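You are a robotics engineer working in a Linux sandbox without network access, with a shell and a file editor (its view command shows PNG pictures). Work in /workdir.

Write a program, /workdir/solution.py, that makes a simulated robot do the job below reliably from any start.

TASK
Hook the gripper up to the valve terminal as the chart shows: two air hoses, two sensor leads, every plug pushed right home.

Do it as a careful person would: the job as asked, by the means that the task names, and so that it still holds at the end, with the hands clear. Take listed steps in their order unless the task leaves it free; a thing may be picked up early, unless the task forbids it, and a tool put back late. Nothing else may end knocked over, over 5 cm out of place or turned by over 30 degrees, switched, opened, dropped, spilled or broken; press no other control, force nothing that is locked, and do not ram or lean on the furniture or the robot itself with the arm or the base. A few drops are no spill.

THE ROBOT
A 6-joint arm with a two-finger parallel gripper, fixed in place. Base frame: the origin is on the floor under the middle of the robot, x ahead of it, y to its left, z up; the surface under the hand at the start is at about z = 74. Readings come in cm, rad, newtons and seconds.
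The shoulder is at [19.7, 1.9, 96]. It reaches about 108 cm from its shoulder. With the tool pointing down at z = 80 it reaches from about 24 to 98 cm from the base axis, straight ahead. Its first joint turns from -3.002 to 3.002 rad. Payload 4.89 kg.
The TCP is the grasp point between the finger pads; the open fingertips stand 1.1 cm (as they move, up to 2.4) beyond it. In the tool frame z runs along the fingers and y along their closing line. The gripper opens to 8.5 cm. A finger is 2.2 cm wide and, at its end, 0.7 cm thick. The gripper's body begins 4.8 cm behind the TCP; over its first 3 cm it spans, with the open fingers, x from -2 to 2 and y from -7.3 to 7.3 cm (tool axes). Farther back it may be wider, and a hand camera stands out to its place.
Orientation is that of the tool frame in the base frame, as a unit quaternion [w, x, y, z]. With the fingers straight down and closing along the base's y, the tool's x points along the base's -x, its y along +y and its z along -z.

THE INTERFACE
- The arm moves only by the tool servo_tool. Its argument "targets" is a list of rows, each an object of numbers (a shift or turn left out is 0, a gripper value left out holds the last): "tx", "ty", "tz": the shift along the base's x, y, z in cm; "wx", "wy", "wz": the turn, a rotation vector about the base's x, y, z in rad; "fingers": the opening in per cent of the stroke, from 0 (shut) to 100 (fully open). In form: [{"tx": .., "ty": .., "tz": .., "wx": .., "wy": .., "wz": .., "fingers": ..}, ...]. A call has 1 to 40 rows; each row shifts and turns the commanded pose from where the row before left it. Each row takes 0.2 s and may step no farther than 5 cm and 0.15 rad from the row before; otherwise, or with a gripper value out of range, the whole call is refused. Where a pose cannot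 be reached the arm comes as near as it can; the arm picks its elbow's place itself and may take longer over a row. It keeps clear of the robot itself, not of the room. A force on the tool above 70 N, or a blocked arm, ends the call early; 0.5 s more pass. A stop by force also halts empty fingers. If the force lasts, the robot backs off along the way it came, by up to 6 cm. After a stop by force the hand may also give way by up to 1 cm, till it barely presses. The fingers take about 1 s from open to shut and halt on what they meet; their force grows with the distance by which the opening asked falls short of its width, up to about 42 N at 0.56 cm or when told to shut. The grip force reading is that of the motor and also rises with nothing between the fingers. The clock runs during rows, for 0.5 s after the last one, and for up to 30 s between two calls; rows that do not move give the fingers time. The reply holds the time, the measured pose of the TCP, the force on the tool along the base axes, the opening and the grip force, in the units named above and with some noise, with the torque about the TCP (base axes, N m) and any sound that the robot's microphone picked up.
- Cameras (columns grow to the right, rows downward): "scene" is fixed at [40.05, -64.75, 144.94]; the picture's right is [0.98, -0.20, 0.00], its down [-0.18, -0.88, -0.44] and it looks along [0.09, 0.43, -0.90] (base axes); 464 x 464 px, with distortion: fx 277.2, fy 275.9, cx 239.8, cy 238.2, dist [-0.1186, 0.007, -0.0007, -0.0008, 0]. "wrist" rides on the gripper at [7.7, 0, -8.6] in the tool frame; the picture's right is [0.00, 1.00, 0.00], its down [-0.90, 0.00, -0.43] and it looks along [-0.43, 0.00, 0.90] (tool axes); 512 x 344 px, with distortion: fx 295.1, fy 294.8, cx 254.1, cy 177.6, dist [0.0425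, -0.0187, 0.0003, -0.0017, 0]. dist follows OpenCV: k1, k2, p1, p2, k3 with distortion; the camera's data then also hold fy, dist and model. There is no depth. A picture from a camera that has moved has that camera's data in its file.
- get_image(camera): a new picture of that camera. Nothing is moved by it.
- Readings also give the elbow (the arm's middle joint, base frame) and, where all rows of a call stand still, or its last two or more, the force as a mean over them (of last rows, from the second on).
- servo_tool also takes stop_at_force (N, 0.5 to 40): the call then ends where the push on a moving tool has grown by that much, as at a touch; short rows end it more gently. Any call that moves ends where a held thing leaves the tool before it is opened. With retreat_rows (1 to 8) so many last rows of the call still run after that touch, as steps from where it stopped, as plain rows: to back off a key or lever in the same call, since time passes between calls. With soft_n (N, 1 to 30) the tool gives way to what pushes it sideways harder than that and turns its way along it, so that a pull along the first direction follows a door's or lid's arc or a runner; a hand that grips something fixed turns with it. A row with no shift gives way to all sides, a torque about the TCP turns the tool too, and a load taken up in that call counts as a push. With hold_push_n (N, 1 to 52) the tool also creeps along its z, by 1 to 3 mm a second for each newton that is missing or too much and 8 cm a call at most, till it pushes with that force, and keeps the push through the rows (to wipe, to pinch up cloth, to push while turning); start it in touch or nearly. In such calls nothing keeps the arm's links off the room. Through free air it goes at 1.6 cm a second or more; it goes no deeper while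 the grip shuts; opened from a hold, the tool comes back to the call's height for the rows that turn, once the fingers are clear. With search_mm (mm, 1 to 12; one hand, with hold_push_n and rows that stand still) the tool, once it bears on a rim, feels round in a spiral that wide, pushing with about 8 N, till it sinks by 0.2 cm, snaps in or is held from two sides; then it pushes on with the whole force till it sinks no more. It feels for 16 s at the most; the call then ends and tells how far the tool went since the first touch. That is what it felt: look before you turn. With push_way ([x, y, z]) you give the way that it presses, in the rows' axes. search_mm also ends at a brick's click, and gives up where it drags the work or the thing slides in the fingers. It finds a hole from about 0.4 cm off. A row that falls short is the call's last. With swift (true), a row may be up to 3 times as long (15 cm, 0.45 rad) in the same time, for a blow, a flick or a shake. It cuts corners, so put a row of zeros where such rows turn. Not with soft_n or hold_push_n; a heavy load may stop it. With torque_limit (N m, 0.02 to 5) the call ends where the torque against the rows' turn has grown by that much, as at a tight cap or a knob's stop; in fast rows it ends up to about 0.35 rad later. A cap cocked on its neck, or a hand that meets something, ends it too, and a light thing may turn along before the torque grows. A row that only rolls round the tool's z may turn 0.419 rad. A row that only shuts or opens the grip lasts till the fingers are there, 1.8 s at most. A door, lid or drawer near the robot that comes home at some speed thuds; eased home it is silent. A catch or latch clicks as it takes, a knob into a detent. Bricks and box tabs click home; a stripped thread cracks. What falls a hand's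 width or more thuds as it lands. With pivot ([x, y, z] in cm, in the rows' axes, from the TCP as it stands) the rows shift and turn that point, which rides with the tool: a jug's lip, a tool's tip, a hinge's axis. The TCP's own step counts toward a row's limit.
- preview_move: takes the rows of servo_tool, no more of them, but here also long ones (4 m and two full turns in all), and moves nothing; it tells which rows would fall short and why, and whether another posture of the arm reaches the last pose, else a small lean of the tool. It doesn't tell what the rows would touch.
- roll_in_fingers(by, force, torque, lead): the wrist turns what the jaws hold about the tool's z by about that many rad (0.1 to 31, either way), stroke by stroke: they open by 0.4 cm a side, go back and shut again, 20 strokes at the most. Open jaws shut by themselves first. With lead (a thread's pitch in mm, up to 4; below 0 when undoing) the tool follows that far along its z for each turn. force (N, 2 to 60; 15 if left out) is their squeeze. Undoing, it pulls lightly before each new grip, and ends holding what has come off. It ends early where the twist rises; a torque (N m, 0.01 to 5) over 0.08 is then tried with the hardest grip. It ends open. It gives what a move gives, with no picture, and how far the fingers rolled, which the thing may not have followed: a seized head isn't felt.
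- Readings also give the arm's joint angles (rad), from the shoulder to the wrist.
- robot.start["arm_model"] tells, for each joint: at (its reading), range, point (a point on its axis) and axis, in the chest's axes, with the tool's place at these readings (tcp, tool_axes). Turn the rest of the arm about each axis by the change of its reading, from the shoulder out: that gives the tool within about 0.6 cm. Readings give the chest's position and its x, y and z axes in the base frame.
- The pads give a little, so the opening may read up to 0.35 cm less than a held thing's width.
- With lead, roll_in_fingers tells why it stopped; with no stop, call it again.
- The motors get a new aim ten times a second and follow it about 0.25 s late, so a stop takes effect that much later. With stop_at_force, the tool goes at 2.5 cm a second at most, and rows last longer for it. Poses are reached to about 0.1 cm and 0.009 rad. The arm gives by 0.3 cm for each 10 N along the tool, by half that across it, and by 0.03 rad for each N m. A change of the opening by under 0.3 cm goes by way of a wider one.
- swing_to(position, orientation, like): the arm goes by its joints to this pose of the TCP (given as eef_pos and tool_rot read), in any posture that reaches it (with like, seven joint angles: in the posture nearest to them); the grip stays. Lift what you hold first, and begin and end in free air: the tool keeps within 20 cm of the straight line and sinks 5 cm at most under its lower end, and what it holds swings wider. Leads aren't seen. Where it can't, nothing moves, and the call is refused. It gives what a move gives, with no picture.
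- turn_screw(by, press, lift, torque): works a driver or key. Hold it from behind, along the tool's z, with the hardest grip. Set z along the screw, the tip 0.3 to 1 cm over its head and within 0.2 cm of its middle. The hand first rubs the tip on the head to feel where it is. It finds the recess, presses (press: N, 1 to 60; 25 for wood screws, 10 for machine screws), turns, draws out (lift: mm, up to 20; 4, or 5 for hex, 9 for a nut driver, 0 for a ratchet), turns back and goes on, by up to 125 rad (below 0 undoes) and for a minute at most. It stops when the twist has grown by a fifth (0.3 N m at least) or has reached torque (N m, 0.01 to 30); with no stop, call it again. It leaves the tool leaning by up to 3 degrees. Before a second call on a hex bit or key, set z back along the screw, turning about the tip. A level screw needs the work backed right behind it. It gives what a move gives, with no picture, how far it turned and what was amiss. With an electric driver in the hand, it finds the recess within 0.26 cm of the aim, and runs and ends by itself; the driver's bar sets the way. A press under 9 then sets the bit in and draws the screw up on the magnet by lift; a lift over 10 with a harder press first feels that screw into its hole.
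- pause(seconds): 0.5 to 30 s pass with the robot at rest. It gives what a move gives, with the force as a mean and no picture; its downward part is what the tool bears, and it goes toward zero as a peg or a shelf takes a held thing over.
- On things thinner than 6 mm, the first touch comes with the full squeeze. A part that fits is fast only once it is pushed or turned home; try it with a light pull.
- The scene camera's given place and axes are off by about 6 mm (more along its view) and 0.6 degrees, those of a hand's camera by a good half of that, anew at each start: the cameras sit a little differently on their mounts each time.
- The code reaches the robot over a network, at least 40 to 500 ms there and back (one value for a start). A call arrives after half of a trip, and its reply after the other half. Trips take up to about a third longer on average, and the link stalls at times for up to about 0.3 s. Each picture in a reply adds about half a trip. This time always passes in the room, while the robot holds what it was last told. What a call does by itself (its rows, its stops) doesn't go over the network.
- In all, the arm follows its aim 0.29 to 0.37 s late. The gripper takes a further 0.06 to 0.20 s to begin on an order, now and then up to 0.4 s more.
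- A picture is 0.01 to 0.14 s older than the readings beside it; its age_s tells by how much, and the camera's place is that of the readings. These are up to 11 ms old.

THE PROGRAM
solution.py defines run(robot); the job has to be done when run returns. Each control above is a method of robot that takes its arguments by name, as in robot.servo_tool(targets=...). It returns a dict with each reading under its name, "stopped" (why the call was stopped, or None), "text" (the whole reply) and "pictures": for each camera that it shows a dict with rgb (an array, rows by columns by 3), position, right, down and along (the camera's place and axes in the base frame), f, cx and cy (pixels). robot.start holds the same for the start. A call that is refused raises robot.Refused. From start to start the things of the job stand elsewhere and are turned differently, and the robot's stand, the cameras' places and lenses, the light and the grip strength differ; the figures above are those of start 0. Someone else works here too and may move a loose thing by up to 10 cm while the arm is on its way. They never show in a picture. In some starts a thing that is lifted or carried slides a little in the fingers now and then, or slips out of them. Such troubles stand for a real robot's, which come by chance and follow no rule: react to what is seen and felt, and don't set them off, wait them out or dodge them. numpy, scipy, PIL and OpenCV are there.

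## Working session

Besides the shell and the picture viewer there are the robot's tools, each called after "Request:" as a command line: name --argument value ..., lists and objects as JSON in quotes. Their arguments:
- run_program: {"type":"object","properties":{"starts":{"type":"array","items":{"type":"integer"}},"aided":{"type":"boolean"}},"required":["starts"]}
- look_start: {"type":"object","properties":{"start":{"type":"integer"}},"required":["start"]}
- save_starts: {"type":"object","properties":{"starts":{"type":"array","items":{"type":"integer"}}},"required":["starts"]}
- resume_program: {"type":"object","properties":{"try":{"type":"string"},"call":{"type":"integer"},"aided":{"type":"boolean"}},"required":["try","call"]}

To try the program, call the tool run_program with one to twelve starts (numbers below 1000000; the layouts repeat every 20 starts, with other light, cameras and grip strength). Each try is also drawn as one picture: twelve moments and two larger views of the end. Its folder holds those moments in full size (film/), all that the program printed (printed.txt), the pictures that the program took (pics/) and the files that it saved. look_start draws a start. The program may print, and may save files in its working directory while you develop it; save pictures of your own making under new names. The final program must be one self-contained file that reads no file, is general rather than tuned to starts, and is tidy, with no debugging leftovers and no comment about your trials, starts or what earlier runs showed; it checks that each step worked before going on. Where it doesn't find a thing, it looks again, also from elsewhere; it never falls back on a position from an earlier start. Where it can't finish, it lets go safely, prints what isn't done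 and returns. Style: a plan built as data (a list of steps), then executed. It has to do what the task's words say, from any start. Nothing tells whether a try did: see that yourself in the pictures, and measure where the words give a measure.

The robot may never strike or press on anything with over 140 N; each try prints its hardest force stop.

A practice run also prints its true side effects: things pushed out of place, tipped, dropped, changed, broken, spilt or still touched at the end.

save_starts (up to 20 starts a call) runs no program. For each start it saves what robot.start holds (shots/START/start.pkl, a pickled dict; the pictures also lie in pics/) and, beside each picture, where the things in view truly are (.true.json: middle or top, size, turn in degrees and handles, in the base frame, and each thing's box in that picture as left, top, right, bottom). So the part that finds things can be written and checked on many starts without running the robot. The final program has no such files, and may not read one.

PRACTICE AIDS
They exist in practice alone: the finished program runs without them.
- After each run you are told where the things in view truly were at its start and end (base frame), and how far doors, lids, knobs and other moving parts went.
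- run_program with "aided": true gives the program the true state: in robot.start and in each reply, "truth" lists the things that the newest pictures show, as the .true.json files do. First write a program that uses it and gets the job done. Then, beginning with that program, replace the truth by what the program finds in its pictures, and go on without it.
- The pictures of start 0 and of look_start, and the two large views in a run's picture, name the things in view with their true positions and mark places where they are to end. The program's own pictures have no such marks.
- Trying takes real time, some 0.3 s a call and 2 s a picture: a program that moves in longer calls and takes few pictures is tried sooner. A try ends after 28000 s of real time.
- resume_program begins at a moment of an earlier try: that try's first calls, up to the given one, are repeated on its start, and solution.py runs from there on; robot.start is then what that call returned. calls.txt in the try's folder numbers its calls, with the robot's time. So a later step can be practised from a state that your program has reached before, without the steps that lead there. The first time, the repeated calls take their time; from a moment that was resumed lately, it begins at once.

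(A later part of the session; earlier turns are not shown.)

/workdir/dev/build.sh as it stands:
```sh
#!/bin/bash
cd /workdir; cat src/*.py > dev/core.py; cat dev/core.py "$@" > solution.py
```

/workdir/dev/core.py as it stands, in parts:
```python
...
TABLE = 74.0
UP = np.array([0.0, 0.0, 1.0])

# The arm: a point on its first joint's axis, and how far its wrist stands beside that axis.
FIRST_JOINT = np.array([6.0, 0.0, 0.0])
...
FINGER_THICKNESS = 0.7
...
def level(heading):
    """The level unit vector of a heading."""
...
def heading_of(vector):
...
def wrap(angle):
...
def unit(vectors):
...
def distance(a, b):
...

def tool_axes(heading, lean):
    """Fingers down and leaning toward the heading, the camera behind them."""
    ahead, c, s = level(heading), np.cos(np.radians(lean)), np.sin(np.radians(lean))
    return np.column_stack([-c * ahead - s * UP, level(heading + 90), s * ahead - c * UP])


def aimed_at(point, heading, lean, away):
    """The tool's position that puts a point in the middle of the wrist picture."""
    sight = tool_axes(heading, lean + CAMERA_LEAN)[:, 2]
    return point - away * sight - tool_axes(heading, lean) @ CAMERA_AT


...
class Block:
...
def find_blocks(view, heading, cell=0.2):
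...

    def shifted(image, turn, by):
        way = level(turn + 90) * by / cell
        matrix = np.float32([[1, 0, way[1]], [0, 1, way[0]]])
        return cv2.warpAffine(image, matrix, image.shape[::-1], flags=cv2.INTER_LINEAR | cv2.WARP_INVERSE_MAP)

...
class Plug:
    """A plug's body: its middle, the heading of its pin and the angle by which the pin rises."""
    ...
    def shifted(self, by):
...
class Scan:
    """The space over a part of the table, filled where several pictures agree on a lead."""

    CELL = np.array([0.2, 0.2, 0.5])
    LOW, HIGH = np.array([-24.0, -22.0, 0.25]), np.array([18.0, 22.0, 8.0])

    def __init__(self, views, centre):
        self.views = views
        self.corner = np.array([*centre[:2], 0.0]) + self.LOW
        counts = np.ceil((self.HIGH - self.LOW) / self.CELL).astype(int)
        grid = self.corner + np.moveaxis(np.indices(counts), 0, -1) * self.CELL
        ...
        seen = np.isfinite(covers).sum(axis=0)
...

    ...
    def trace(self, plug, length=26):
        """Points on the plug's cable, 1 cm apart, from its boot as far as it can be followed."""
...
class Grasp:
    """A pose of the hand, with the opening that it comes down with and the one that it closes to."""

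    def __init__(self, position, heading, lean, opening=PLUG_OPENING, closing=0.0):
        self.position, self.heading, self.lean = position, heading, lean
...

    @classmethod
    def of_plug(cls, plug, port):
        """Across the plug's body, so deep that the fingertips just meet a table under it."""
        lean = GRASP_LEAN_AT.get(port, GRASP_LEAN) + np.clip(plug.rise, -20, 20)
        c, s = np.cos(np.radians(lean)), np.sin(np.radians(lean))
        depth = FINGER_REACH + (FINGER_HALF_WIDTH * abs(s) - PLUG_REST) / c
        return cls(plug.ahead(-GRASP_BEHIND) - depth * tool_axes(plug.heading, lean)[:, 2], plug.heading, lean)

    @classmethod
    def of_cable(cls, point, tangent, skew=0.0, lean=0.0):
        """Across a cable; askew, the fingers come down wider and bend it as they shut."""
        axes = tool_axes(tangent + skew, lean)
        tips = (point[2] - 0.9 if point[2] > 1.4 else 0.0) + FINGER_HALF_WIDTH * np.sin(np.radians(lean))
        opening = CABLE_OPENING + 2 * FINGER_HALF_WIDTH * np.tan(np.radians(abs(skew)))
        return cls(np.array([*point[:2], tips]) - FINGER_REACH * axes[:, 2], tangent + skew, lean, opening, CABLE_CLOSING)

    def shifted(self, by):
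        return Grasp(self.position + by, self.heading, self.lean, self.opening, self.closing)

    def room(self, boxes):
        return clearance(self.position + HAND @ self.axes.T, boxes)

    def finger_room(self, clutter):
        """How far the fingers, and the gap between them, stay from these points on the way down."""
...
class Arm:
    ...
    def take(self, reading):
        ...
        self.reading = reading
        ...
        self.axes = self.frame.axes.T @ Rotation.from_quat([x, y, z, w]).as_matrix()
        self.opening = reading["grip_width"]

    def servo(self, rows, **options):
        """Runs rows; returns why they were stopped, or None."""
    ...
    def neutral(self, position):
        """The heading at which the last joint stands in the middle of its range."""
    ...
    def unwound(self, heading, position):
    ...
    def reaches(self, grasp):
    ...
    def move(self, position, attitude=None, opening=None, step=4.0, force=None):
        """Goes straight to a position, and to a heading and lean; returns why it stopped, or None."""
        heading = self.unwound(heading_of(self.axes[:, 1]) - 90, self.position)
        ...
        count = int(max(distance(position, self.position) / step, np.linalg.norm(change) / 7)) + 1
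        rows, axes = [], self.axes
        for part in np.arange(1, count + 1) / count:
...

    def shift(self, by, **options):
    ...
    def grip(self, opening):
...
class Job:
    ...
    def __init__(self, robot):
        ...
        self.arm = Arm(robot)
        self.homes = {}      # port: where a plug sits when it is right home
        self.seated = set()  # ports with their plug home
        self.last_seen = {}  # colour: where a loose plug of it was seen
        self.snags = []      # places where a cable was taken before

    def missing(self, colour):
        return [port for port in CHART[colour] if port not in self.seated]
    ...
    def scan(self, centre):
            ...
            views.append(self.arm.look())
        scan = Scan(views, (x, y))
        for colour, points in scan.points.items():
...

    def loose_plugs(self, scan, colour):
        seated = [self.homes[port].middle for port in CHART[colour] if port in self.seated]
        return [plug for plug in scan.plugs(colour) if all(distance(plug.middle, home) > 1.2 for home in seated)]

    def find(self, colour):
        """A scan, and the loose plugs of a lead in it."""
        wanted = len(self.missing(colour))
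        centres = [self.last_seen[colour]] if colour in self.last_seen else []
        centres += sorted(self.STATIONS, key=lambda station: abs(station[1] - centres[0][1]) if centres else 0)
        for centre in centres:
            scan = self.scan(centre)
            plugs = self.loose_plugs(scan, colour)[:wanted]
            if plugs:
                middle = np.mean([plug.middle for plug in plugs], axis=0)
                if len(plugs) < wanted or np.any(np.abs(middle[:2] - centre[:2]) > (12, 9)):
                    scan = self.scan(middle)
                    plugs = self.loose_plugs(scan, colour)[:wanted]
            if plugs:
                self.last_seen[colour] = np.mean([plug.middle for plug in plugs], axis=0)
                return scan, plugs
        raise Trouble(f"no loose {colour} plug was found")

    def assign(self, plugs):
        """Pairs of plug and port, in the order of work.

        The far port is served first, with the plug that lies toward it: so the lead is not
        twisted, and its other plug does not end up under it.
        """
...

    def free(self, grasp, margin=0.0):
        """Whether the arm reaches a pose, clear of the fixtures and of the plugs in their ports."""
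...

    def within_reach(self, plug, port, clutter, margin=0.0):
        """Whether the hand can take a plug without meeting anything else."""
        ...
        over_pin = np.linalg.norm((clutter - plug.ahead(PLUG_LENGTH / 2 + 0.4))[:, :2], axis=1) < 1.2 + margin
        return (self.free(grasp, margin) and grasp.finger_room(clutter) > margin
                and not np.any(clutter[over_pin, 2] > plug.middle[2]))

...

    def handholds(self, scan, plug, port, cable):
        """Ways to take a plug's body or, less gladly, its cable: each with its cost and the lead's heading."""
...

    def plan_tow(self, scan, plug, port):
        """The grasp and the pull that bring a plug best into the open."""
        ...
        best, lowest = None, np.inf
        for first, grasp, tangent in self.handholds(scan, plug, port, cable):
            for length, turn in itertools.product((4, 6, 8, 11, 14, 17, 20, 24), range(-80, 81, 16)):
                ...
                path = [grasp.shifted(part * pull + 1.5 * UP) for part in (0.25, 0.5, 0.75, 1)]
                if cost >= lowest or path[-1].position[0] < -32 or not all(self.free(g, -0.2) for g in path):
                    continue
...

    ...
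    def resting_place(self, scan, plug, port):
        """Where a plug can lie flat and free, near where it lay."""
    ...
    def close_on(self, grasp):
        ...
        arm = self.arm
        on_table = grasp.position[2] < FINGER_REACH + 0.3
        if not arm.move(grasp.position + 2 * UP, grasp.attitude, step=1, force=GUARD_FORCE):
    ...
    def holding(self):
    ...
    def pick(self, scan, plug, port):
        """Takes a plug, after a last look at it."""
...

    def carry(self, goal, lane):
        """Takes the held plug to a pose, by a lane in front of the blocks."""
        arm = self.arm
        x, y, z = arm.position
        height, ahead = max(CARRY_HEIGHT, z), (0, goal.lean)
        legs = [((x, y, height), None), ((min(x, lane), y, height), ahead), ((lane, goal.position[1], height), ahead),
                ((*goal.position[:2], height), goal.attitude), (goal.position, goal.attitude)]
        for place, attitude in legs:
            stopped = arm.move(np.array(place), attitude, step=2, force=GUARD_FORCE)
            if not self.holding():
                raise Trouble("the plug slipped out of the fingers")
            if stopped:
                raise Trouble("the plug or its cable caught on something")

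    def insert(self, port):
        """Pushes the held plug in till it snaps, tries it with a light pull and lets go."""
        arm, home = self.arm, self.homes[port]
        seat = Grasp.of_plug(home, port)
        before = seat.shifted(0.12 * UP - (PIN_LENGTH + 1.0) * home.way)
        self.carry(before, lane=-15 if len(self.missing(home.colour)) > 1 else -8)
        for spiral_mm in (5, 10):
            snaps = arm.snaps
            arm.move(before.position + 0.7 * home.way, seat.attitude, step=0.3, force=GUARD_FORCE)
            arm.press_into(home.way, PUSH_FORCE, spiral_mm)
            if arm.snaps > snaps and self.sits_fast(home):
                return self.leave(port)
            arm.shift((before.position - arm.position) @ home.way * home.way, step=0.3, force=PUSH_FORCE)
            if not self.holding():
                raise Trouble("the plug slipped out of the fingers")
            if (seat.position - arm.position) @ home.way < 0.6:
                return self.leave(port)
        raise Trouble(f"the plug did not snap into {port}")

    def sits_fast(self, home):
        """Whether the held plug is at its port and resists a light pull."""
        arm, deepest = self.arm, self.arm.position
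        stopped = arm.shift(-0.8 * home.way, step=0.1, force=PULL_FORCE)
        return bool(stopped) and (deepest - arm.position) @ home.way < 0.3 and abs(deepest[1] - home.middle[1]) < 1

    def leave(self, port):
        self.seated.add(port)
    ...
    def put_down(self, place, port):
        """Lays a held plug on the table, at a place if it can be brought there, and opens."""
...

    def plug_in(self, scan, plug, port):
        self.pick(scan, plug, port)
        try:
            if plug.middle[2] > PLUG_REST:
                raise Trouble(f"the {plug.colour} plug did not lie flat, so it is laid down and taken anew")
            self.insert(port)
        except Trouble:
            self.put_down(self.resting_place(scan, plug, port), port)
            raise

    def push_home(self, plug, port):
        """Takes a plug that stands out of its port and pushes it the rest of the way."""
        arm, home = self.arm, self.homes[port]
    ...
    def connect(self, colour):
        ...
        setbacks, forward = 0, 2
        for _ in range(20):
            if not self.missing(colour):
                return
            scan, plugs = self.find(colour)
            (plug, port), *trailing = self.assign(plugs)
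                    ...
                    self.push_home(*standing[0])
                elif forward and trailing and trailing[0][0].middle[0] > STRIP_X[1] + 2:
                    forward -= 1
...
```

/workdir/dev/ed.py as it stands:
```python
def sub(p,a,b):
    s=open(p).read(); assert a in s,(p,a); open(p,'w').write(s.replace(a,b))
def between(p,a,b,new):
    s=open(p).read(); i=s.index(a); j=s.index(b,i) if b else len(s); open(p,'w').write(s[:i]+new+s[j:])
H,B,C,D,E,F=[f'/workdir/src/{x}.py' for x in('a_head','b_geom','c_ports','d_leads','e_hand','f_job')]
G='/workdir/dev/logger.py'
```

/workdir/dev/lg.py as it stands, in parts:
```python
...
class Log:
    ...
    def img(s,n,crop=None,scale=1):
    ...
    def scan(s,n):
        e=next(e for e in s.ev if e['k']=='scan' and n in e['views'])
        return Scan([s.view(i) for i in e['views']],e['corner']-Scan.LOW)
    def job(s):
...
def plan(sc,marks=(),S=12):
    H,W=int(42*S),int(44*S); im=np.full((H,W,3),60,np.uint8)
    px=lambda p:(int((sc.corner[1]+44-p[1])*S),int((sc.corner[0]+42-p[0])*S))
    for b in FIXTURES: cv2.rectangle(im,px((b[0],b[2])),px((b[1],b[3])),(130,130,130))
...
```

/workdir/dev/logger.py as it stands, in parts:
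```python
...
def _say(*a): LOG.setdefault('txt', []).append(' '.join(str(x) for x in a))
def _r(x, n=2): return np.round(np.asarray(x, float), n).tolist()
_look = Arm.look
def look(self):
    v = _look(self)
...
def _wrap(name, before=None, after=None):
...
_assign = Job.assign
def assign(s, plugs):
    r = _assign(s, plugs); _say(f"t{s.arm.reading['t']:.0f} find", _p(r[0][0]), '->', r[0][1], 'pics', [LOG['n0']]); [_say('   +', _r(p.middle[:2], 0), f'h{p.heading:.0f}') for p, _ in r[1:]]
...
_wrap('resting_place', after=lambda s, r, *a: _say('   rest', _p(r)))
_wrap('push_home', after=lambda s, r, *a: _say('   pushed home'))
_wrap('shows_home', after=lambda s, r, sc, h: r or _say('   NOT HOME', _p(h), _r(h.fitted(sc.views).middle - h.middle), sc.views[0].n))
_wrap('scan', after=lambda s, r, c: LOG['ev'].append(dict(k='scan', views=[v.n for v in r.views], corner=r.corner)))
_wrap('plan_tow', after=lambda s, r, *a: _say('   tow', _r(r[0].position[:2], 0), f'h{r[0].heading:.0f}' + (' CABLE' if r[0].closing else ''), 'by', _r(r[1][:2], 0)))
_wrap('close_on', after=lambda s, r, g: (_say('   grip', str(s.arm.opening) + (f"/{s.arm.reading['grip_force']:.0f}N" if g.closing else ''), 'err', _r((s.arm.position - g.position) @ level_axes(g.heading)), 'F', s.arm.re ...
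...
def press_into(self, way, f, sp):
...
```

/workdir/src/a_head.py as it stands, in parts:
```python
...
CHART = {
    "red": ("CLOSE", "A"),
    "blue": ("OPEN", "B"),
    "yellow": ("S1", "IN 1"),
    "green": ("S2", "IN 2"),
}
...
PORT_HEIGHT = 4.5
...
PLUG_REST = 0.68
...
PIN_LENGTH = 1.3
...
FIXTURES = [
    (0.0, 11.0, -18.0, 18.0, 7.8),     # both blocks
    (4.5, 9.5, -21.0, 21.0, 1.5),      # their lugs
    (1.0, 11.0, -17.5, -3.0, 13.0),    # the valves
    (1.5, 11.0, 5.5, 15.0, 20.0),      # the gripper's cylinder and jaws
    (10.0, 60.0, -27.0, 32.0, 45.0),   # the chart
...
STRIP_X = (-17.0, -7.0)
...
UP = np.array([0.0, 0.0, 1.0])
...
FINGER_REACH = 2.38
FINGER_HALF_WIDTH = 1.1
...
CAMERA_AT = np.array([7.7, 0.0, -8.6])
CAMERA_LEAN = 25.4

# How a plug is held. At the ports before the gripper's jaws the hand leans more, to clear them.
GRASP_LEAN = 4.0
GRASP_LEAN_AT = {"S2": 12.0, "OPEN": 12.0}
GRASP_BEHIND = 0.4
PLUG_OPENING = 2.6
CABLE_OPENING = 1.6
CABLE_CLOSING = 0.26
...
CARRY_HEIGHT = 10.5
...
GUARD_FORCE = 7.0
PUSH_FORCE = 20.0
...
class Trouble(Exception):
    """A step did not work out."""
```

View /workdir/v/a.png

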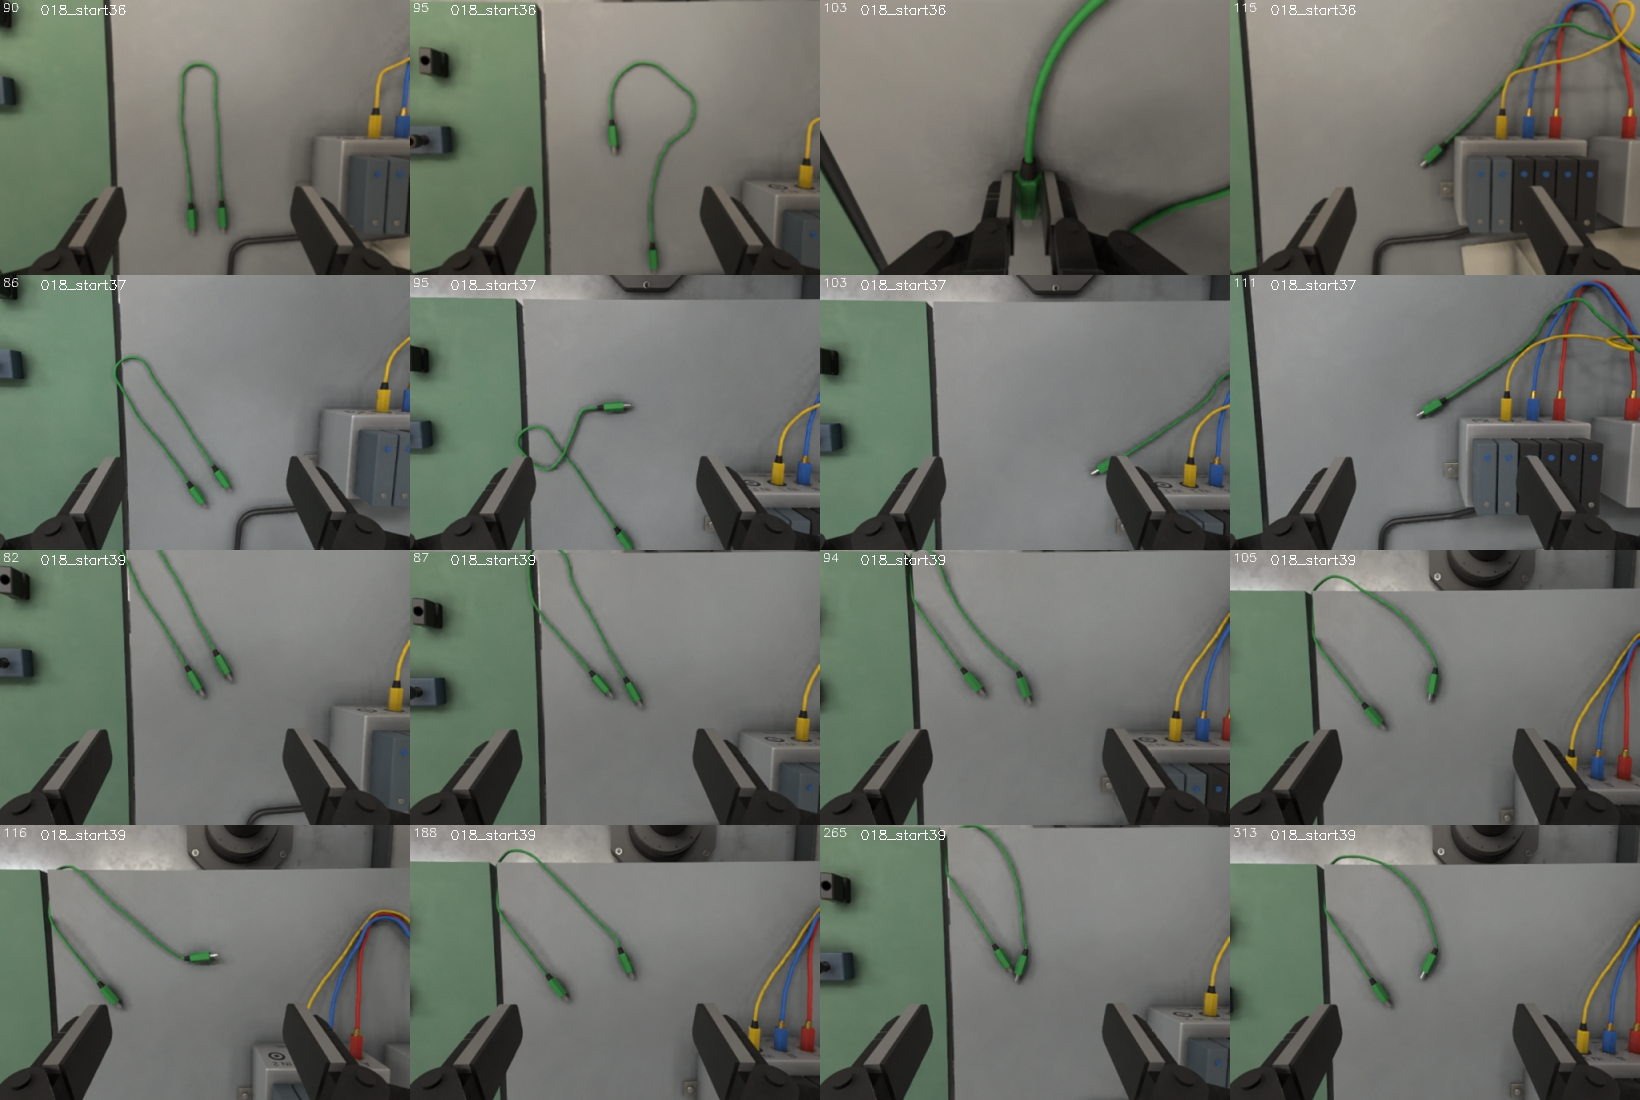

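```bash
cd /workdir/dev && python3 - <<'E'
from ed import *
# scan volume: whole depth of the table
sub(D,'''    LOW, HIGH = np.array([-24.0, -22.0, 0.25]), np.array([18.0, 22.0, 8.0])

    def __init__(self, views, centre):
        self.views = views
        self.corner = np.array([*centre[:2], 0.0]) + self.LOW
''','''    LOW, HIGH = np.array([-30.0, -22.0, 0.25]), np.array([20.0, 22.0, 8.0])

    def __init__(self, views, y):
        self.views = views
        self.corner = self.LOW + [0.0, y, 0.0]
''')
sub(F,'Scan(views, (x, y))','Scan(views, y)')
sub('/workdir/dev/lg.py',"e['corner']-Scan.LOW)","e['corner'][1]-Scan.LOW[1])")
sub('/workdir/dev/lg.py',"int(42*S)","int(50*S)"); sub('/workdir/dev/lg.py',"sc.corner[0]+42","sc.corner[0]+50")
sub(E,'''        self.opening = reading["grip_width"]
''','''        self.opening = reading["grip_width"]
        self.force = np.array(reading["force"]) @ self.frame.axes
''')
between(F,'    def loose_plugs','    def assign','''    def loose_plugs(self, scan, colour):
        seated = [self.homes[port].middle for port in CHART[colour] if port in self.seated]
        plugs = [plug for plug in scan.plugs(colour) if all(distance(plug.middle, home) > 1.2 for home in seated)]
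        return plugs[:len(self.missing(colour))]

    def find(self, colour):
        """A scan, and the loose plugs of a lead in it."""
        centres = [self.last_seen[colour]] if colour in self.last_seen else []
        centres += sorted(self.STATIONS, key=lambda station: abs(station[1] - centres[0][1]) if centres else 0)
        for centre in centres:
            scan = self.scan(centre)
            plugs = self.loose_plugs(scan, colour)
            if plugs:
                break
        else:
            raise Trouble(f"no loose {colour} plug was found")
        middle = np.mean([plug.middle for plug in plugs], axis=0)
        one_unseen = len(plugs) < len(self.missing(colour))
        if one_unseen or np.any(np.abs(middle[:2] - centre[:2]) > (12, 9)):
            second = self.scan((0, middle[1]) if one_unseen and centre[0] < -3 else middle)
            more = self.loose_plugs(second, colour)
            if len(more) >= len(plugs):
                scan, plugs = second, more
        self.last_seen[colour] = np.mean([plug.middle for plug in plugs], axis=0)
        return scan, plugs

''')
between(E,'    @classmethod\n    def of_plug','    def shifted','''    @classmethod
    def of_plug(cls, plug, port):
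        """Across the plug's body, so deep that the fingertips just meet a table under it."""
        lean = GRASP_LEAN_AT.get(port, GRASP_LEAN) + np.clip(plug.rise, -20, 20)
        c, s = np.cos(np.radians(lean)), np.sin(np.radians(lean))
        depth = FINGER_REACH + (FINGER_HALF_WIDTH * abs(s) - PLUG_REST) / c
        return cls(plug.ahead(-GRASP_BEHIND) - depth * tool_axes(plug.heading, lean)[:, 2], plug.heading, lean)

    @classmethod
    def for_towing(cls, point, tangent, skew, lean, body):
        """Across a plug's body or its cable; askew, the fingers come down wider and turn it as they shut."""
        tips = (point[2] - 0.9 if point[2] > 1.4 else 0.0) + FINGER_HALF_WIDTH * np.sin(np.radians(lean))
        position = np.array([*point[:2], tips]) - FINGER_REACH * tool_axes(tangent + skew, lean)[:, 2]
        opening, closing = (PLUG_OPENING, 0.0) if body else (CABLE_OPENING, CABLE_CLOSING)
        opening += 2 * FINGER_HALF_WIDTH * np.tan(np.radians(abs(skew)))
        return cls(position, tangent + skew, lean, opening, closing)

''')
between(F,'    def handholds','    def plan_tow','''    def handholds(self, scan, plug, cable):
        """Ways to take a plug's body or, less gladly, its cable: each with its cost and the lead's heading."""
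        places = [(0.0, plug.middle, plug.heading, cable[:4])]
        for i in range(1, len(cable) - 1):
            cost = 15 + 0.8 * i + 3 * cable[i][2] + 20 * (i < 3)
            places.append((cost, cable[i], heading_of(cable[i - 1] - cable[i + 1]), cable[max(i - 3, 0):i + 4]))
        for first, point, tangent, stretch in places:
            clutter = scan.clutter(plug, stretch)
            clutter = clutter[np.linalg.norm((clutter - point)[:, :2], axis=1) < 6]
            options = []
            for turn, skew, lean in itertools.product((0, 180), (0, -20, 20, -40, 40), (0, 10, 20, 30)):
                grasp = Grasp.for_towing(point, tangent + turn, skew, lean, body=point is plug.middle)
                tightness = max(0.2 - grasp.finger_room(clutter), 0)
                if tightness < 1.2:
                    options.append((0.4 * abs(skew) + 0.5 * lean + 0.02 * abs(wrap(grasp.heading)) + 40 * tightness, grasp))
            options = (option for option in sorted(options, key=lambda option: option[0]) if self.free(option[1]))
            for cost, grasp in itertools.islice(options, 1):
                snags = sum(distance(grasp.position, snag) < 2.5 for snag in self.snags)
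                yield first + cost + 15 * snags, grasp, tangent

''')
sub(F,'self.handholds(scan, plug, port, cable)','self.handholds(scan, plug, cable)')
between(F,'    def carry','    def sits_fast','''    def carry(self, goal, lane):
        """Takes the held plug to a pose, by a lane in front of the blocks."""
        arm = self.arm
        x, y, z = arm.position
        height, ahead = max(CARRY_HEIGHT, z), (0, goal.lean)
        legs = [((x, y, height), None), ((min(x, lane), y, height), ahead), ((lane, goal.position[1], height), ahead),
                ((*goal.position[:2], height), goal.attitude), (goal.position, goal.attitude)]
        for place, attitude in legs:
            stopped = arm.move(np.array(place), attitude, step=2, force=GUARD_FORCE)
            if stopped and self.holding() and self.unhook():
                stopped = arm.move(np.array(place), attitude, step=2, force=GUARD_FORCE)
            if not self.holding():
                raise Trouble("the plug slipped out of the fingers")
            if stopped:
                raise Trouble("the plug or its cable caught on something")

    def unhook(self):
        """Lifts the held plug's cable off whatever the pull on the hand points to; tells if it tried."""
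        arm = self.arm
        start, way = arm.position, unit(arm.mean_force())
        length = min(start[2] / max(-way[2], 0.2), 22)
        x, y, _ = start + (length + 5) * way
        over = Grasp(np.array([x, np.clip(y, -50, 40), 0.7 * length + 2]), 0, GRASP_LEAN)
        if way[2] > 0 or x > STRIP_X[1] or not self.free(over):
            return False
        arm.move(over.position, over.attitude, step=2, force=GUARD_FORCE)
        arm.shift((0.3 * length + 10) * UP, step=2, force=1.5 * GUARD_FORCE)
        arm.move(np.array([*start[:2], arm.position[2]]), step=2, force=GUARD_FORCE)
        return True

    def insert(self, port):
        """Pushes the held plug in till it snaps, tries it with a light pull and lets go."""
        arm, home = self.arm, self.homes[port]
        seat = Grasp.of_plug(home, port)
        before = seat.shifted(0.12 * UP - (PIN_LENGTH + 1.0) * home.way)
        self.carry(before, lane=-15 if len(self.missing(home.colour)) > 1 else -8)
        for spiral_mm in (5, 10):
            snaps = arm.snaps
            arm.move(before.position + 0.7 * home.way, seat.attitude, step=0.3, force=GUARD_FORCE)
            arm.press_into(home.way, PUSH_FORCE, spiral_mm)
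            if arm.snaps == snaps and self.holding() and (seat.position - arm.position) @ home.way < 0.6:
                self.straighten(seat, home)
            if arm.snaps > snaps and self.sits_fast(home):
                return self.leave(port)
            arm.shift((before.position - arm.position) @ home.way * home.way, step=0.3, force=PUSH_FORCE)
            if not self.holding():
                raise Trouble("the plug slipped out of the fingers")
            if (seat.position - arm.position) @ home.way < 0.6:
                return self.leave(port)
        raise Trouble(f"the plug did not snap into {port}")

    def straighten(self, seat, home):
        """Lets a plug that sticks in its port come into line with it, takes it anew and pushes again."""
        arm = self.arm
        arm.grip(PLUG_OPENING - 0.2)
        arm.move(seat.position - 0.5 * home.way, seat.attitude, step=0.3, force=GUARD_FORCE)
        arm.grip(0)
        arm.press_into(home.way, PUSH_FORCE, 2)

''')
sub(E,'''    def look(self):''','''    def mean_force(self):
        """The force on the resting tool."""
        self.take(self.robot.pause(seconds=1.0))
        return self.force

    def look(self):''')
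between(F,'    def plug_in','    def push_home','''    def plug_in(self, scan, plug, port):
        self.pick(scan, plug, port)
        try:
            if plug.middle[2] > PLUG_REST and port not in self.laid_down:
                self.laid_down.add(port)
                raise Trouble(f"the {plug.colour} plug did not lie flat, so it is laid down and taken anew")
            self.insert(port)
        except Trouble:
            self.put_down(self.resting_place(scan, plug, port), port)
            raise

''')
sub(F,'''        self.homes = {}      # port: where a plug sits when it is right home
        self.seated = set()  # ports with their plug home
        self.last_seen = {}  # colour: where a loose plug of it was seen
        self.snags = []      # places where a cable was taken before
''','''        self.homes = {}         # port: where a plug sits when it is right home
        self.seated = set()     # ports with their plug home
        self.laid_down = set()  # ports whose plug was laid down to be taken anew
        self.last_seen = {}     # colour: where a loose plug of it was seen
        self.snags = []         # places where a lead was taken for towing
''')
sub(F,'''        for _ in range(20):
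            if not self.missing(colour):
                return
''','''        for _ in range(20):
            if not self.missing(colour) or setbacks > 5:
                break
''')
sub(F,'trailing[0][0].middle[0] > STRIP_X[1] + 2','trailing[0][0].middle[0] > STRIP_X[1] + 3.5')
sub(G,"_wrap('push_home',","_wrap('unhook', after=lambda s, r: _say('   UNHOOK', r, _r(s.arm.position, 0), 'pic', s.arm.look().n))\n_wrap('straighten', after=lambda s, r, *a: _say('   STRAIGHTENED'))\n_wrap('push_home',")
sub(G,"(' CABLE' if r[0].closing else '')","(' CABLE' if r[0].closing else '') + (f' lean{r[0].lean} open{r[0].opening:.1f}' if r[0].lean or r[0].opening not in (PLUG_OPENING, CABLE_OPENING) else '')")
E
./build.sh dev/logger.py
cat > sum.sh <<'E'
#!/bin/bash
# compact digest of run logs; plain successes are folded. usage: sum.sh 'NNN_*' [max lines]
for d in /workdir/runs/$1; do echo -n "== $(basename $d): "; python3 - "$d" "${2:-14}" <<'P'
import sys,re
out=[]
for l in open(sys.argv[1]+'/log.txt'):
    l=l.rstrip()
    m=re.match(r't(\d+) find (\w+) \[(.*?), (.*?), (.*?)\] (h\S+) (r\S+) -> (.*) pics \[(\d+)',l)
    if m: out.append(f"\n{m[2][0]}({float(m[3]):.0f},{float(m[4]):.0f}{'' if m[5]=='0.7' else ',z'+m[5]+' '+m[7]}){m[6]}>{m[8].replace(' ','')}#{m[9]}"); continue
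    m=re.match(r'\s+grip (\S+) err \[(.*?), (.*?), (.*?)\]',l)
    if m: out.append(f" g{m[1]}"+(f" ez{m[4]}" if abs(float(m[4]))>.15 else '')); continue
    if re.match(r'\s+carried',l) or re.match(r'\s+!! (insert|tow) .*(slipped|caught|cannot get)',l): continue
    m=re.match(r'\s+press (\w+) (\S+) off \[(.*?)\] w (\S+) pic (\d+)',l)
    if m: out.append(" SNAP" if m[1]=='True' else f" NOSNAP#{m[5]} {m[2]} [{m[3].replace(' ','')}]"); continue
    l=re.sub(r'stopped in row \d+: ','',l.strip()).replace('the force on the tool changed by as much as was asked; th','guard').replace(', ',',')
    out.append(' '+re.sub(r'(the held thing left|it sank and bears).*',r'\1',l)[:130])
lines=re.sub(r'\.0(?=[,\]])','',''.join(out).strip()).split('\n'); res=[]; tows=0
for l in lines:
    if re.fullmatch(r'[rbyg]\(-?\d+,-?\d+\)\S+( \+ \S+ \S+)? g1\.[3-6]\d* SNAP',l): res.append(l[0]+'✓')
    elif re.fullmatch(r'[rbyg]\(-?\d+,-?\d+\)\S+ \+ \S+ \S+ tow \S+ \S+ (CABLE )?by \S+ g(1\.[3-6]\d*|0\.[2-5]\d*/\d+N)',l): res.append(l[0]+('c' if 'CABLE' in l else 't'))
    else: res.append('\n  '+l+'\n')
t=re.sub(r'\n\s*\n','\n',' '.join(res)).strip().split('\n'); n=int(sys.argv[2])
print('\n'.join(t[:n])+(f'\n  ... {len(t)-n} more' if len(t)>n else ''))
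P
done
E
cat > t10.py <<'E'
from lg import *
import time
for d,n,c,seated in (('018_start36',94,'green',6),('018_start37',94,'green',6),('018_start36',114,'green',7),('018_start37',110,'green',7),('018_start26',6,'red',0),('018_start21',6,'red',0),('018_start24',42,'yellow',4),('015_start34',65,'yellow',4),('015_start28',91,'green',6),('015_start28',35,'blue',2),('013_start3',89,'yellow',5)):
    L=Log(d); j=L.job(); t=time.time(); sc=L.scan(n); print(d,n,f'scan {time.time()-t:.1f}s')
    j.seated=set([p for c_ in CHART for p in CHART[c_]][:seated])
    if d=='013_start3': j.seated.remove('S1'); j.seated.add('IN 1')
    for plug,port in j.assign(j.loose_plugs(sc,c)):
        t=time.time()
        try:
            g,p=j.plan_tow(sc,plug,port); print('  ',c,plug.middle[:2].round(),round(plug.heading),'reach',j.within_reach(plug,port,sc.clutter(plug,sc.trace(plug,3))),'->',g.position.round(),round(g.heading),g.lean,round(g.opening,1),'cable' if g.closing else 'body',p[:2].round(),f'{time.time()-t:.1f}s')
        except Trouble as e: print('  ',e)
E
python3 t10.py
```

```text
018_start36 94 scan 0.4s
   green [ 13. -32.] 5 reach False -> [  6. -33.   2.] 3 0 1.6 cable [-20.  -1.] 1.3s
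   green [ -7. -38.] 6 reach True -> [ -7. -38.   2.] 6 0 2.6 body [-4.  1.] 0.3s
018_start37 94 scan 0.4s
   green [ 11. -33.] 30 reach True -> [ 11. -34.   3.] 30 10 2.6 body [-17.   1.] 0.6s
   green [-11. -35.] 93 reach True -> [-11. -35.   2.] 273 0 2.6 body [-3. -3.] 0.2s
018_start36 114 scan 0.3s
   the hand cannot get at the green plug or its cable
018_start37 110 scan 0.3s
   green [ -2. -22.] -63 reach False -> [ -1. -23.   3.] 117 20 2.6 body [-6. -0.] 0.3s
018_start26 6 scan 0.3s
   red [  5. -23.] 5 reach False -> [ -3. -24.   2.] 3 0 1.6 cable [-14.   3.] 1.0s
   red [  5. -28.] 3 reach False -> [  5. -28.   3.] 3 10 2.6 body [-20.  -1.] 0.4s
018_start21 6 scan 0.3s
   red [ 10. -25.] 15 reach False -> [  3. -26.   2.] -9 0 1.6 cable [-17.   3.] 1.1s
   red [ 12. -30.] 15 reach False -> [  4. -31.   2.] -3 0 1.6 cable [-19.   6.] 1.3s
018_start24 42 scan 0.3s
   yellow [17. 21.] 16 reach False -> [-2. 24.  2.] -12 0 1.6 cable [-23.   5.] 2.0s
   yellow [16. 26.] 17 reach False -> [ 1. 28.  2.] -19 0 1.6 cable [-23.   8.] 2.2s
015_start34 65 scan 0.3s
   yellow [13. 34.] -1 reach False -> [ 3. 34.  2.] -1 0 1.6 cable [-20.   0.] 0.9s
   yellow [13. 39.] -1 reach False -> [-3. 39.  2.] 1 0 1.6 cable [-20.  -0.] 1.0s
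015_start28 91 scan 0.4s
   green [ 11. -30.] -33 reach False -> [ -7. -17.   2.] -1 0 1.6 cable [-20.   0.] 1.7s
   green [  9. -33.] -34 reach False -> [  9. -33.   2.] -54 0 3.4 body [-16.   5.] 0.5s
015_start28 35 scan 0.4s
   blue [ 4. 23.] 22 reach False -> [-5. 20.  2.] 24 0 1.6 cable [-10.  -4.] 1.0s
   blue [ 2. 28.] 22 reach True -> [ 2. 28.  2.] 22 0 2.6 body [-10.  -4.] 0.4s
013_start3 89 scan 0.3s
numpy/_core/fromnumeric.py:3860: RuntimeWarning: Mean of empty slice.
  return _methods._mean(a, axis=axis, dtype=dtype,
numpy/_core/_methods.py:144: RuntimeWarning: invalid value encountered in scalar divide
  ret = ret.dtype.type(ret / rcount)
Traceback (most recent call last):
  File "/workdir/dev/t10.py", line 7, in <module>
    for plug,port in j.assign(j.loose_plugs(sc,c)):
                     ~~~~~~~~^^^^^^^^^^^^^^^^^^^^^
  File "/workdir/dev/core.py", line 806, in assign
    ports = sorted(self.missing(plugs[0].colour), key=lambda port: -abs(self.homes[port].middle[1] - side))
                                ~~~~~^^^
IndexError: list index out of range
```

```bash
cd /workdir/dev && python3 - <<'E'
from lg import *
L=Log('018_start36'); j=L.job(); sc=L.scan(114); j.seated=set(L.homes)-{'IN 2'}
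p=j.loose_plugs(sc,'green')[0]; c=sc.trace(p); print(c.round(1).tolist())
hs=list(j.handholds(sc,p,c)); print([(round(a),g.position.round().tolist(),round(g.heading),g.lean) for a,g,t in hs])
a=plan(sc,[p,c]+[g for _,g,_ in hs]); b=np.vstack([L.img(115),L.img(116)]); 
cv2.imwrite('../v/a.png',np.hstack([np.pad(a,((0,88),(0,0),(0,0))),b]))
E
```

```text
[[0.9, -19.6, 0.7], [0.4, -18.8, 0.7], [-0.3, -18.1, 0.7], [-1.0, -17.3, 0.7], [-1.7, -16.6, 0.7], [-2.3, -15.8, 0.5], [-3.0, -15.1, 0.3], [-3.8, -14.5, 0.3], [-4.5, -13.8, 0.3], [-5.2, -13.1, 0.3], [-6.0, -12.4, 0.3], [-6.8, -11.8, 0.3]]
[]
```

View /workdir/v/a.png

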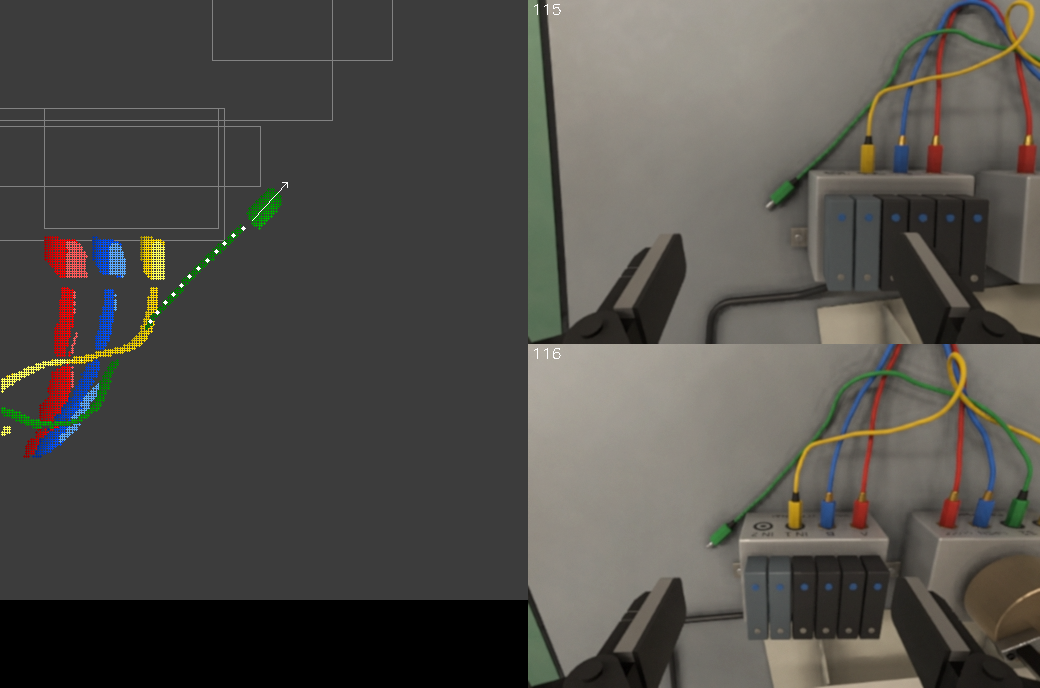

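```bash
cd /workdir/dev && python3 - <<'E'
from ed import *
between(B,'def tool_axes','def aimed_at','''def tool_axes(heading, lean, roll=0.0):
    """Fingers down, leaning toward the heading and rolled to its left; the camera behind them."""
    return Rotation.from_euler("ZXY", [heading, roll, -lean], degrees=True).as_matrix() @ FINGERS_DOWN


def attitude_of(axes):
    heading, roll, pitch = Rotation.from_matrix(axes @ FINGERS_DOWN).as_euler("ZXY", degrees=True)
    return np.array([heading, -pitch, roll])


''')
sub(H,'UP = np.array([0.0, 0.0, 1.0])\n','UP = np.array([0.0, 0.0, 1.0])\nFINGERS_DOWN = np.diag([-1.0, 1.0, -1.0])\n')
between(E,'    def __init__(self, position, heading, lean, opening','    @classmethod\n    def of_plug','''    def __init__(self, position, attitude, opening=PLUG_OPENING, closing=0.0):
        self.position, self.attitude, self.opening, self.closing = position, attitude, opening, closing
        self.heading, self.lean = attitude[:2]
        self.axes = tool_axes(*attitude)

''')
sub(E,'[:, 2], plug.heading, lean)','[:, 2], (plug.heading, lean))')
between(E,'    @classmethod\n    def for_towing','    def room','''    @classmethod
    def for_towing(cls, point, attitude, skew, body):
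        """Across a plug's body or its cable; askew, the fingers come down wider and turn it as they shut."""
        opening, closing = (PLUG_OPENING, 0.0) if body else (CABLE_OPENING, CABLE_CLOSING)
        opening += 2 * FINGER_HALF_WIDTH * np.tan(np.radians(abs(skew)))
        axes = tool_axes(*attitude)
        corner = np.abs(axes[2, :2]) @ [FINGER_HALF_WIDTH, opening / 2 + FINGER_THICKNESS]
        tips = np.array([*point[:2], max(point[2] - 0.9, corner)])
        return cls(tips - FINGER_REACH * axes[:, 2], attitude, opening, closing)

    def shifted(self, by):
        return Grasp(self.position + by, self.attitude, self.opening, self.closing)

    def tip_height(self):
        """How high the lowest corner of the fingertips stands."""
        corner = np.abs(self.axes[2, :2]) @ [FINGER_HALF_WIDTH, self.opening / 2 + FINGER_THICKNESS]
        return self.position[2] + FINGER_REACH * self.axes[2, 2] - corner

''')
sub(E,'''        axes = tool_axes(*attitude)
        corner = np.abs(axes[2, :2]) @ [FINGER_HALF_WIDTH, opening / 2 + FINGER_THICKNESS]
        tips = np.array([*point[:2], max(point[2] - 0.9, corner)])
        return cls(tips - FINGER_REACH * axes[:, 2], attitude, opening, closing)
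''','''        grasp = cls(point - 0.9 * UP - FINGER_REACH * tool_axes(*attitude)[:, 2], attitude, opening, closing)
        return grasp.shifted(max(-grasp.tip_height(), 0) * UP)
''')
between(E,'        """Goes straight to a position','        rows, axes = [], self.axes','''        """Goes straight to a position and an attitude; returns why it stopped, or None."""
        first, change = attitude_of(self.axes), np.zeros(3)
        if attitude is not None:
            change = attitude_of(tool_axes(*attitude)) - first
            change[0] = self.unwound(attitude[0], position) - self.unwound(first[0], self.position)
        count = int(max(distance(position, self.position) / step, np.linalg.norm(change) / 7)) + 1
''')
sub(F,'on_table = grasp.position[2] < FINGER_REACH + 0.3','on_table = grasp.tip_height() < 0.3')
sub(F,'0.7 * length + 2]), 0, GRASP_LEAN)','0.7 * length + 2]), (0, GRASP_LEAN))')
sub(F,'''            options = []
            for turn, skew, lean in itertools.product((0, 180), (0, -20, 20, -40, 40), (0, 10, 20, 30)):
                grasp = Grasp.for_towing(point, tangent + turn, skew, lean, body=point is plug.middle)
                tightness = max(0.2 - grasp.finger_room(clutter), 0)
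                if tightness < 1.2:
                    options.append((0.4 * abs(skew) + 0.5 * lean + 0.02 * abs(wrap(grasp.heading)) + 40 * tightness, grasp))
''','''            body, options = point is plug.middle, []
            for turn, skew, lean, roll in itertools.product((0, 180), (0, -20, 20, -40, 40), (0, 10, 20, 30),
                                                            (0, -18, 18) if body else (0,)):
                grasp = Grasp.for_towing(point, (tangent + turn + skew, lean, roll), skew, body)
                tightness = max(0.2 - grasp.finger_room(clutter), 0)
                awkwardness = 0.4 * abs(skew) + 0.5 * lean + abs(roll) + 0.02 * abs(wrap(grasp.heading))
                if tightness < 1.2:
                    options.append((awkwardness + 40 * tightness, grasp))
''')
sub(G,"f' lean{r[0].lean} open{r[0].opening:.1f}' if r[0].lean or","f' lean{r[0].lean} roll{r[0].attitude[2]} open{r[0].opening:.1f}' if r[0].lean or r[0].attitude[2] or")
sub('t10.py',",('013_start3',89,'yellow',5)",""); sub('t10.py','g.lean,','g.attitude[1:],')
E
./build.sh dev/logger.py; python3 t10.py | grep -v scan; python3 - <<'E'
from core import *
def old(heading,lean):
    ahead, c, s = level(heading), np.cos(np.radians(lean)), np.sin(np.radians(lean))
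    return np.column_stack([-c * ahead - s * UP, level(heading + 90), s * ahead - c * UP])
print(abs(old(130,23)-tool_axes(130,23)).max(), attitude_of(tool_axes(-130,23,11)), tool_axes(0,0,20)[:,2])
for r in (0,-10,-20,15): print(r,[round(Grasp.of_plug(Plug('red',(0,0,z),10,r),'A').tip_height(),2) for z in (.68,1.0,1.2)])
E
```

```text
   green [ 13. -32.] 5 reach False -> [ 13. -33.   3.] 5 (0, 18) 2.6 body [-20.  -2.] 1.1s
   green [ -7. -38.] 6 reach True -> [ -7. -38.   2.] 6 (0, 0) 2.6 body [-4.  1.] 0.3s
   green [ 11. -33.] 30 reach True -> [ 11. -34.   3.] 30 (10, 0) 2.6 body [-17.   1.] 0.6s
   green [-11. -35.] 93 reach True -> [-11. -35.   2.] 273 (0, 0) 2.6 body [-3. -3.] 0.2s
   the hand cannot get at the green plug or its cable
   green [ -2. -22.] -63 reach False -> [ -1. -23.   3.] 117 (20, 0) 2.6 body [-6. -0.] 0.3s
   red [  5. -23.] 5 reach False -> [ -3. -24.   2.] 3 (0, 0) 1.6 cable [-14.   3.] 0.8s
   red [  5. -28.] 3 reach False -> [  5. -28.   3.] 3 (10, 0) 2.6 body [-20.  -1.] 0.4s
   red [ 10. -25.] 15 reach False -> [  3. -26.   2.] -9 (0, 0) 1.6 cable [-17.   3.] 1.0s
   red [ 12. -30.] 15 reach False -> [  4. -31.   2.] -3 (0, 0) 1.6 cable [-19.   6.] 1.2s
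   yellow [17. 21.] 16 reach False -> [-2. 24.  2.] -12 (0, 0) 1.6 cable [-23.   5.] 1.8s
   yellow [16. 26.] 17 reach False -> [ 1. 28.  2.] -19 (0, 0) 1.6 cable [-23.   8.] 2.1s
   yellow [13. 34.] -1 reach False -> [ 3. 34.  2.] -1 (0, 0) 1.6 cable [-20.   0.] 0.9s
   yellow [13. 39.] -1 reach False -> [-3. 39.  2.] 1 (0, 0) 1.6 cable [-20.  -0.] 0.9s
   green [ 11. -30.] -33 reach False -> [ -7. -17.   2.] -1 (0, 0) 1.6 cable [-20.   0.] 1.6s
   green [  9. -33.] -34 reach False -> [  9. -33.   2.] -54 (0, 0) 3.4 body [-16.   5.] 0.5s
   blue [ 4. 23.] 22 reach False -> [-5. 20.  2.] 24 (0, 0) 1.6 cable [-10.  -4.] 0.9s
   blue [ 2. 28.] 22 reach True -> [ 2. 28.  2.] 22 (0, 0) 2.6 body [-10.  -4.] 0.4s
3.3306690738754696e-16 [-130.   23.   11.] [ 0.          0.34202014 -0.93969262]
0 [np.float64(-0.0), np.float64(0.32), np.float64(0.52)]
-10 [np.float64(0.07), np.float64(0.39), np.float64(0.59)]
-20 [np.float64(0.14), np.float64(0.46), np.float64(0.66)]
15 [np.float64(-0.1), np.float64(0.22), np.float64(0.42)]
```

```bash
cd /workdir/dev && python3 - <<'E'
from lg import *
L=Log('018_start36'); j=L.job(); sc=L.scan(114); j.seated=set(L.homes)-{'IN 2'}
p=j.loose_plugs(sc,'green')[0]
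R=[]
for turn,skew,lean,roll in itertools.product((0,180),(0,-20,20,-40,40),(0,10,20,30,40),(0,-18,18,-28,28)):
    g=Grasp.for_towing(p.middle,(p.heading+turn+skew,lean,roll),skew,True)
    R.append((round(g.room(np.array(FIXTURES)),2),j.arm.reaches(g),round(wrap(g.heading)),skew,lean,roll,[round(g.room(np.array([b])),1) for b in FIXTURES[:5]]))
for r in sorted(R,reverse=True)[:8]: print(r)
print(j.arm.neutral(p.middle))
E
```

```text
(1.17, np.True_, 96, -40, 30, -28, [2.2, 1.2, 2.7, 25.7, 3.4])
(1.14, np.True_, 96, -40, 40, -28, [2.3, 1.1, 2.8, 25.8, 2.8])
(1.05, np.True_, 96, -40, 20, -28, [2.1, 1.0, 2.6, 25.6, 3.9])
(0.92, np.True_, 96, -40, 10, -28, [2.1, 0.9, 1.4, 23.5, 4.3])
(0.84, np.True_, -4, 40, 10, 28, [0.9, 0.8, 1.3, 24.1, 3.3])
(0.8, np.True_, -4, 40, 30, 28, [0.8, 1.4, 1.4, 23.5, 6.2])
(0.75, np.True_, 116, -20, 10, -28, [1.6, 0.7, 2.1, 25.1, 3.5])
(0.72, np.True_, -4, 40, 20, 28, [0.7, 1.1, 1.2, 23.9, 5.5])
-17.759097704052763
```

```bash
cd /workdir/dev && python3 - <<'E'
from ed import *
between(F,'    def free(self','    def within_reach','''    def room(self, grasp):
        """How far the hand stays from the fixtures and the seated plugs; 0 beyond the arm's reach."""
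        rows = [self.homes[port].middle[1] for port in self.seated]
        boxes = np.array(FIXTURES + [(-4.2, 0.0, y - 1, y + 1, PORT_HEIGHT + 1) for y in rows])
        return grasp.room(boxes) if self.arm.reaches(grasp) else 0.0

''')
sub(F,'return (self.free(grasp, margin) and grasp','return (self.room(grasp) > HAND_MARGIN + margin and grasp')
sub(F,'''(0, -18, 18) if body else (0,)):''','''(0, -12, 12, -24, 24) if body else (0,)):''')
between(F,'                tightness = max(0.2 - grasp.finger_room(clutter), 0)','                snags = sum','''                tightness = max(0.2 - grasp.finger_room(clutter), 0) + 3 * max(HAND_MARGIN - self.room(grasp), 0)
                awkwardness = 0.4 * abs(skew) + 0.5 * lean + abs(roll) + 0.02 * abs(wrap(grasp.heading))
                if tightness < 1.2:
                    options.append((awkwardness + 40 * tightness, grasp))
            if options:
                cost, grasp = min(options, key=lambda option: option[0])
''')
sub(F,'not all(self.free(g, -0.2) for g in path)','min(map(self.room, path)) < 0.4')
sub(F,'or not self.free(over):','or self.room(over) < HAND_MARGIN:')
sub(H,'CAMERA_LEAN = 25.4\n','CAMERA_LEAN = 25.4\nHAND_MARGIN = 0.6\n')
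E
./build.sh dev/logger.py; python3 t10.py | grep -v scan; grep -n "free(" ../src/*.py
```

```text
   green [ 13. -32.] 5 reach False -> [  6. -33.   2.] 3 (0, 0) 1.6 cable [-20.  -1.] 1.4s
   green [ -7. -38.] 6 reach True -> [ -7. -38.   2.] 6 (0, 0) 2.6 body [-4.  1.] 0.4s
   green [ 11. -33.] 30 reach True -> [ 11. -34.   3.] 30 (10, 0) 2.6 body [-17.   1.] 0.7s
   green [-11. -35.] 93 reach True -> [-11. -35.   2.] 273 (0, 0) 2.6 body [-3. -3.] 0.3s
   green [  3. -21.] -44 reach False -> [  3. -22.   3.] -4 (0, 24) 4.4 body [-11.  -1.] 0.2s
   green [ -2. -22.] -63 reach False -> [ -1. -23.   3.] 117 (20, 0) 2.6 body [-6. -0.] 0.4s
   red [  5. -23.] 5 reach False -> [ -3. -24.   2.] 3 (0, 0) 1.6 cable [-14.   3.] 0.9s
   red [  5. -28.] 3 reach False -> [  5. -28.   3.] 3 (10, 0) 2.6 body [-20.  -1.] 0.5s
   red [ 10. -25.] 15 reach False -> [  3. -26.   2.] -9 (0, 0) 1.6 cable [-17.   3.] 1.1s
   red [ 12. -30.] 15 reach False -> [  4. -31.   2.] -3 (0, 0) 1.6 cable [-19.   6.] 1.3s
   yellow [17. 21.] 16 reach False -> [-2. 24.  2.] -12 (0, 0) 1.6 cable [-23.   5.] 2.0s
   yellow [16. 26.] 17 reach False -> [ 1. 28.  2.] -19 (0, 0) 1.6 cable [-23.   8.] 2.3s
   yellow [13. 34.] -1 reach False -> [ 3. 34.  2.] -1 (0, 0) 1.6 cable [-20.   0.] 1.0s
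   yellow [13. 39.] -1 reach False -> [-3. 39.  2.] 1 (0, 0) 1.6 cable [-20.  -0.] 1.0s
   green [ 11. -30.] -33 reach False -> [ -7. -17.   2.] -1 (0, 0) 1.6 cable [-20.   0.] 1.7s
   green [  9. -33.] -34 reach False -> [  9. -33.   2.] -54 (0, 0) 3.4 body [-16.   5.] 0.6s
   blue [ 4. 23.] 22 reach False -> [-5. 20.  2.] 24 (0, 0) 1.6 cable [-10.  -4.] 1.0s
   blue [ 2. 28.] 22 reach True -> [ 2. 28.  2.] 22 (0, 0) 2.6 body [-10.  -4.] 0.5s
```

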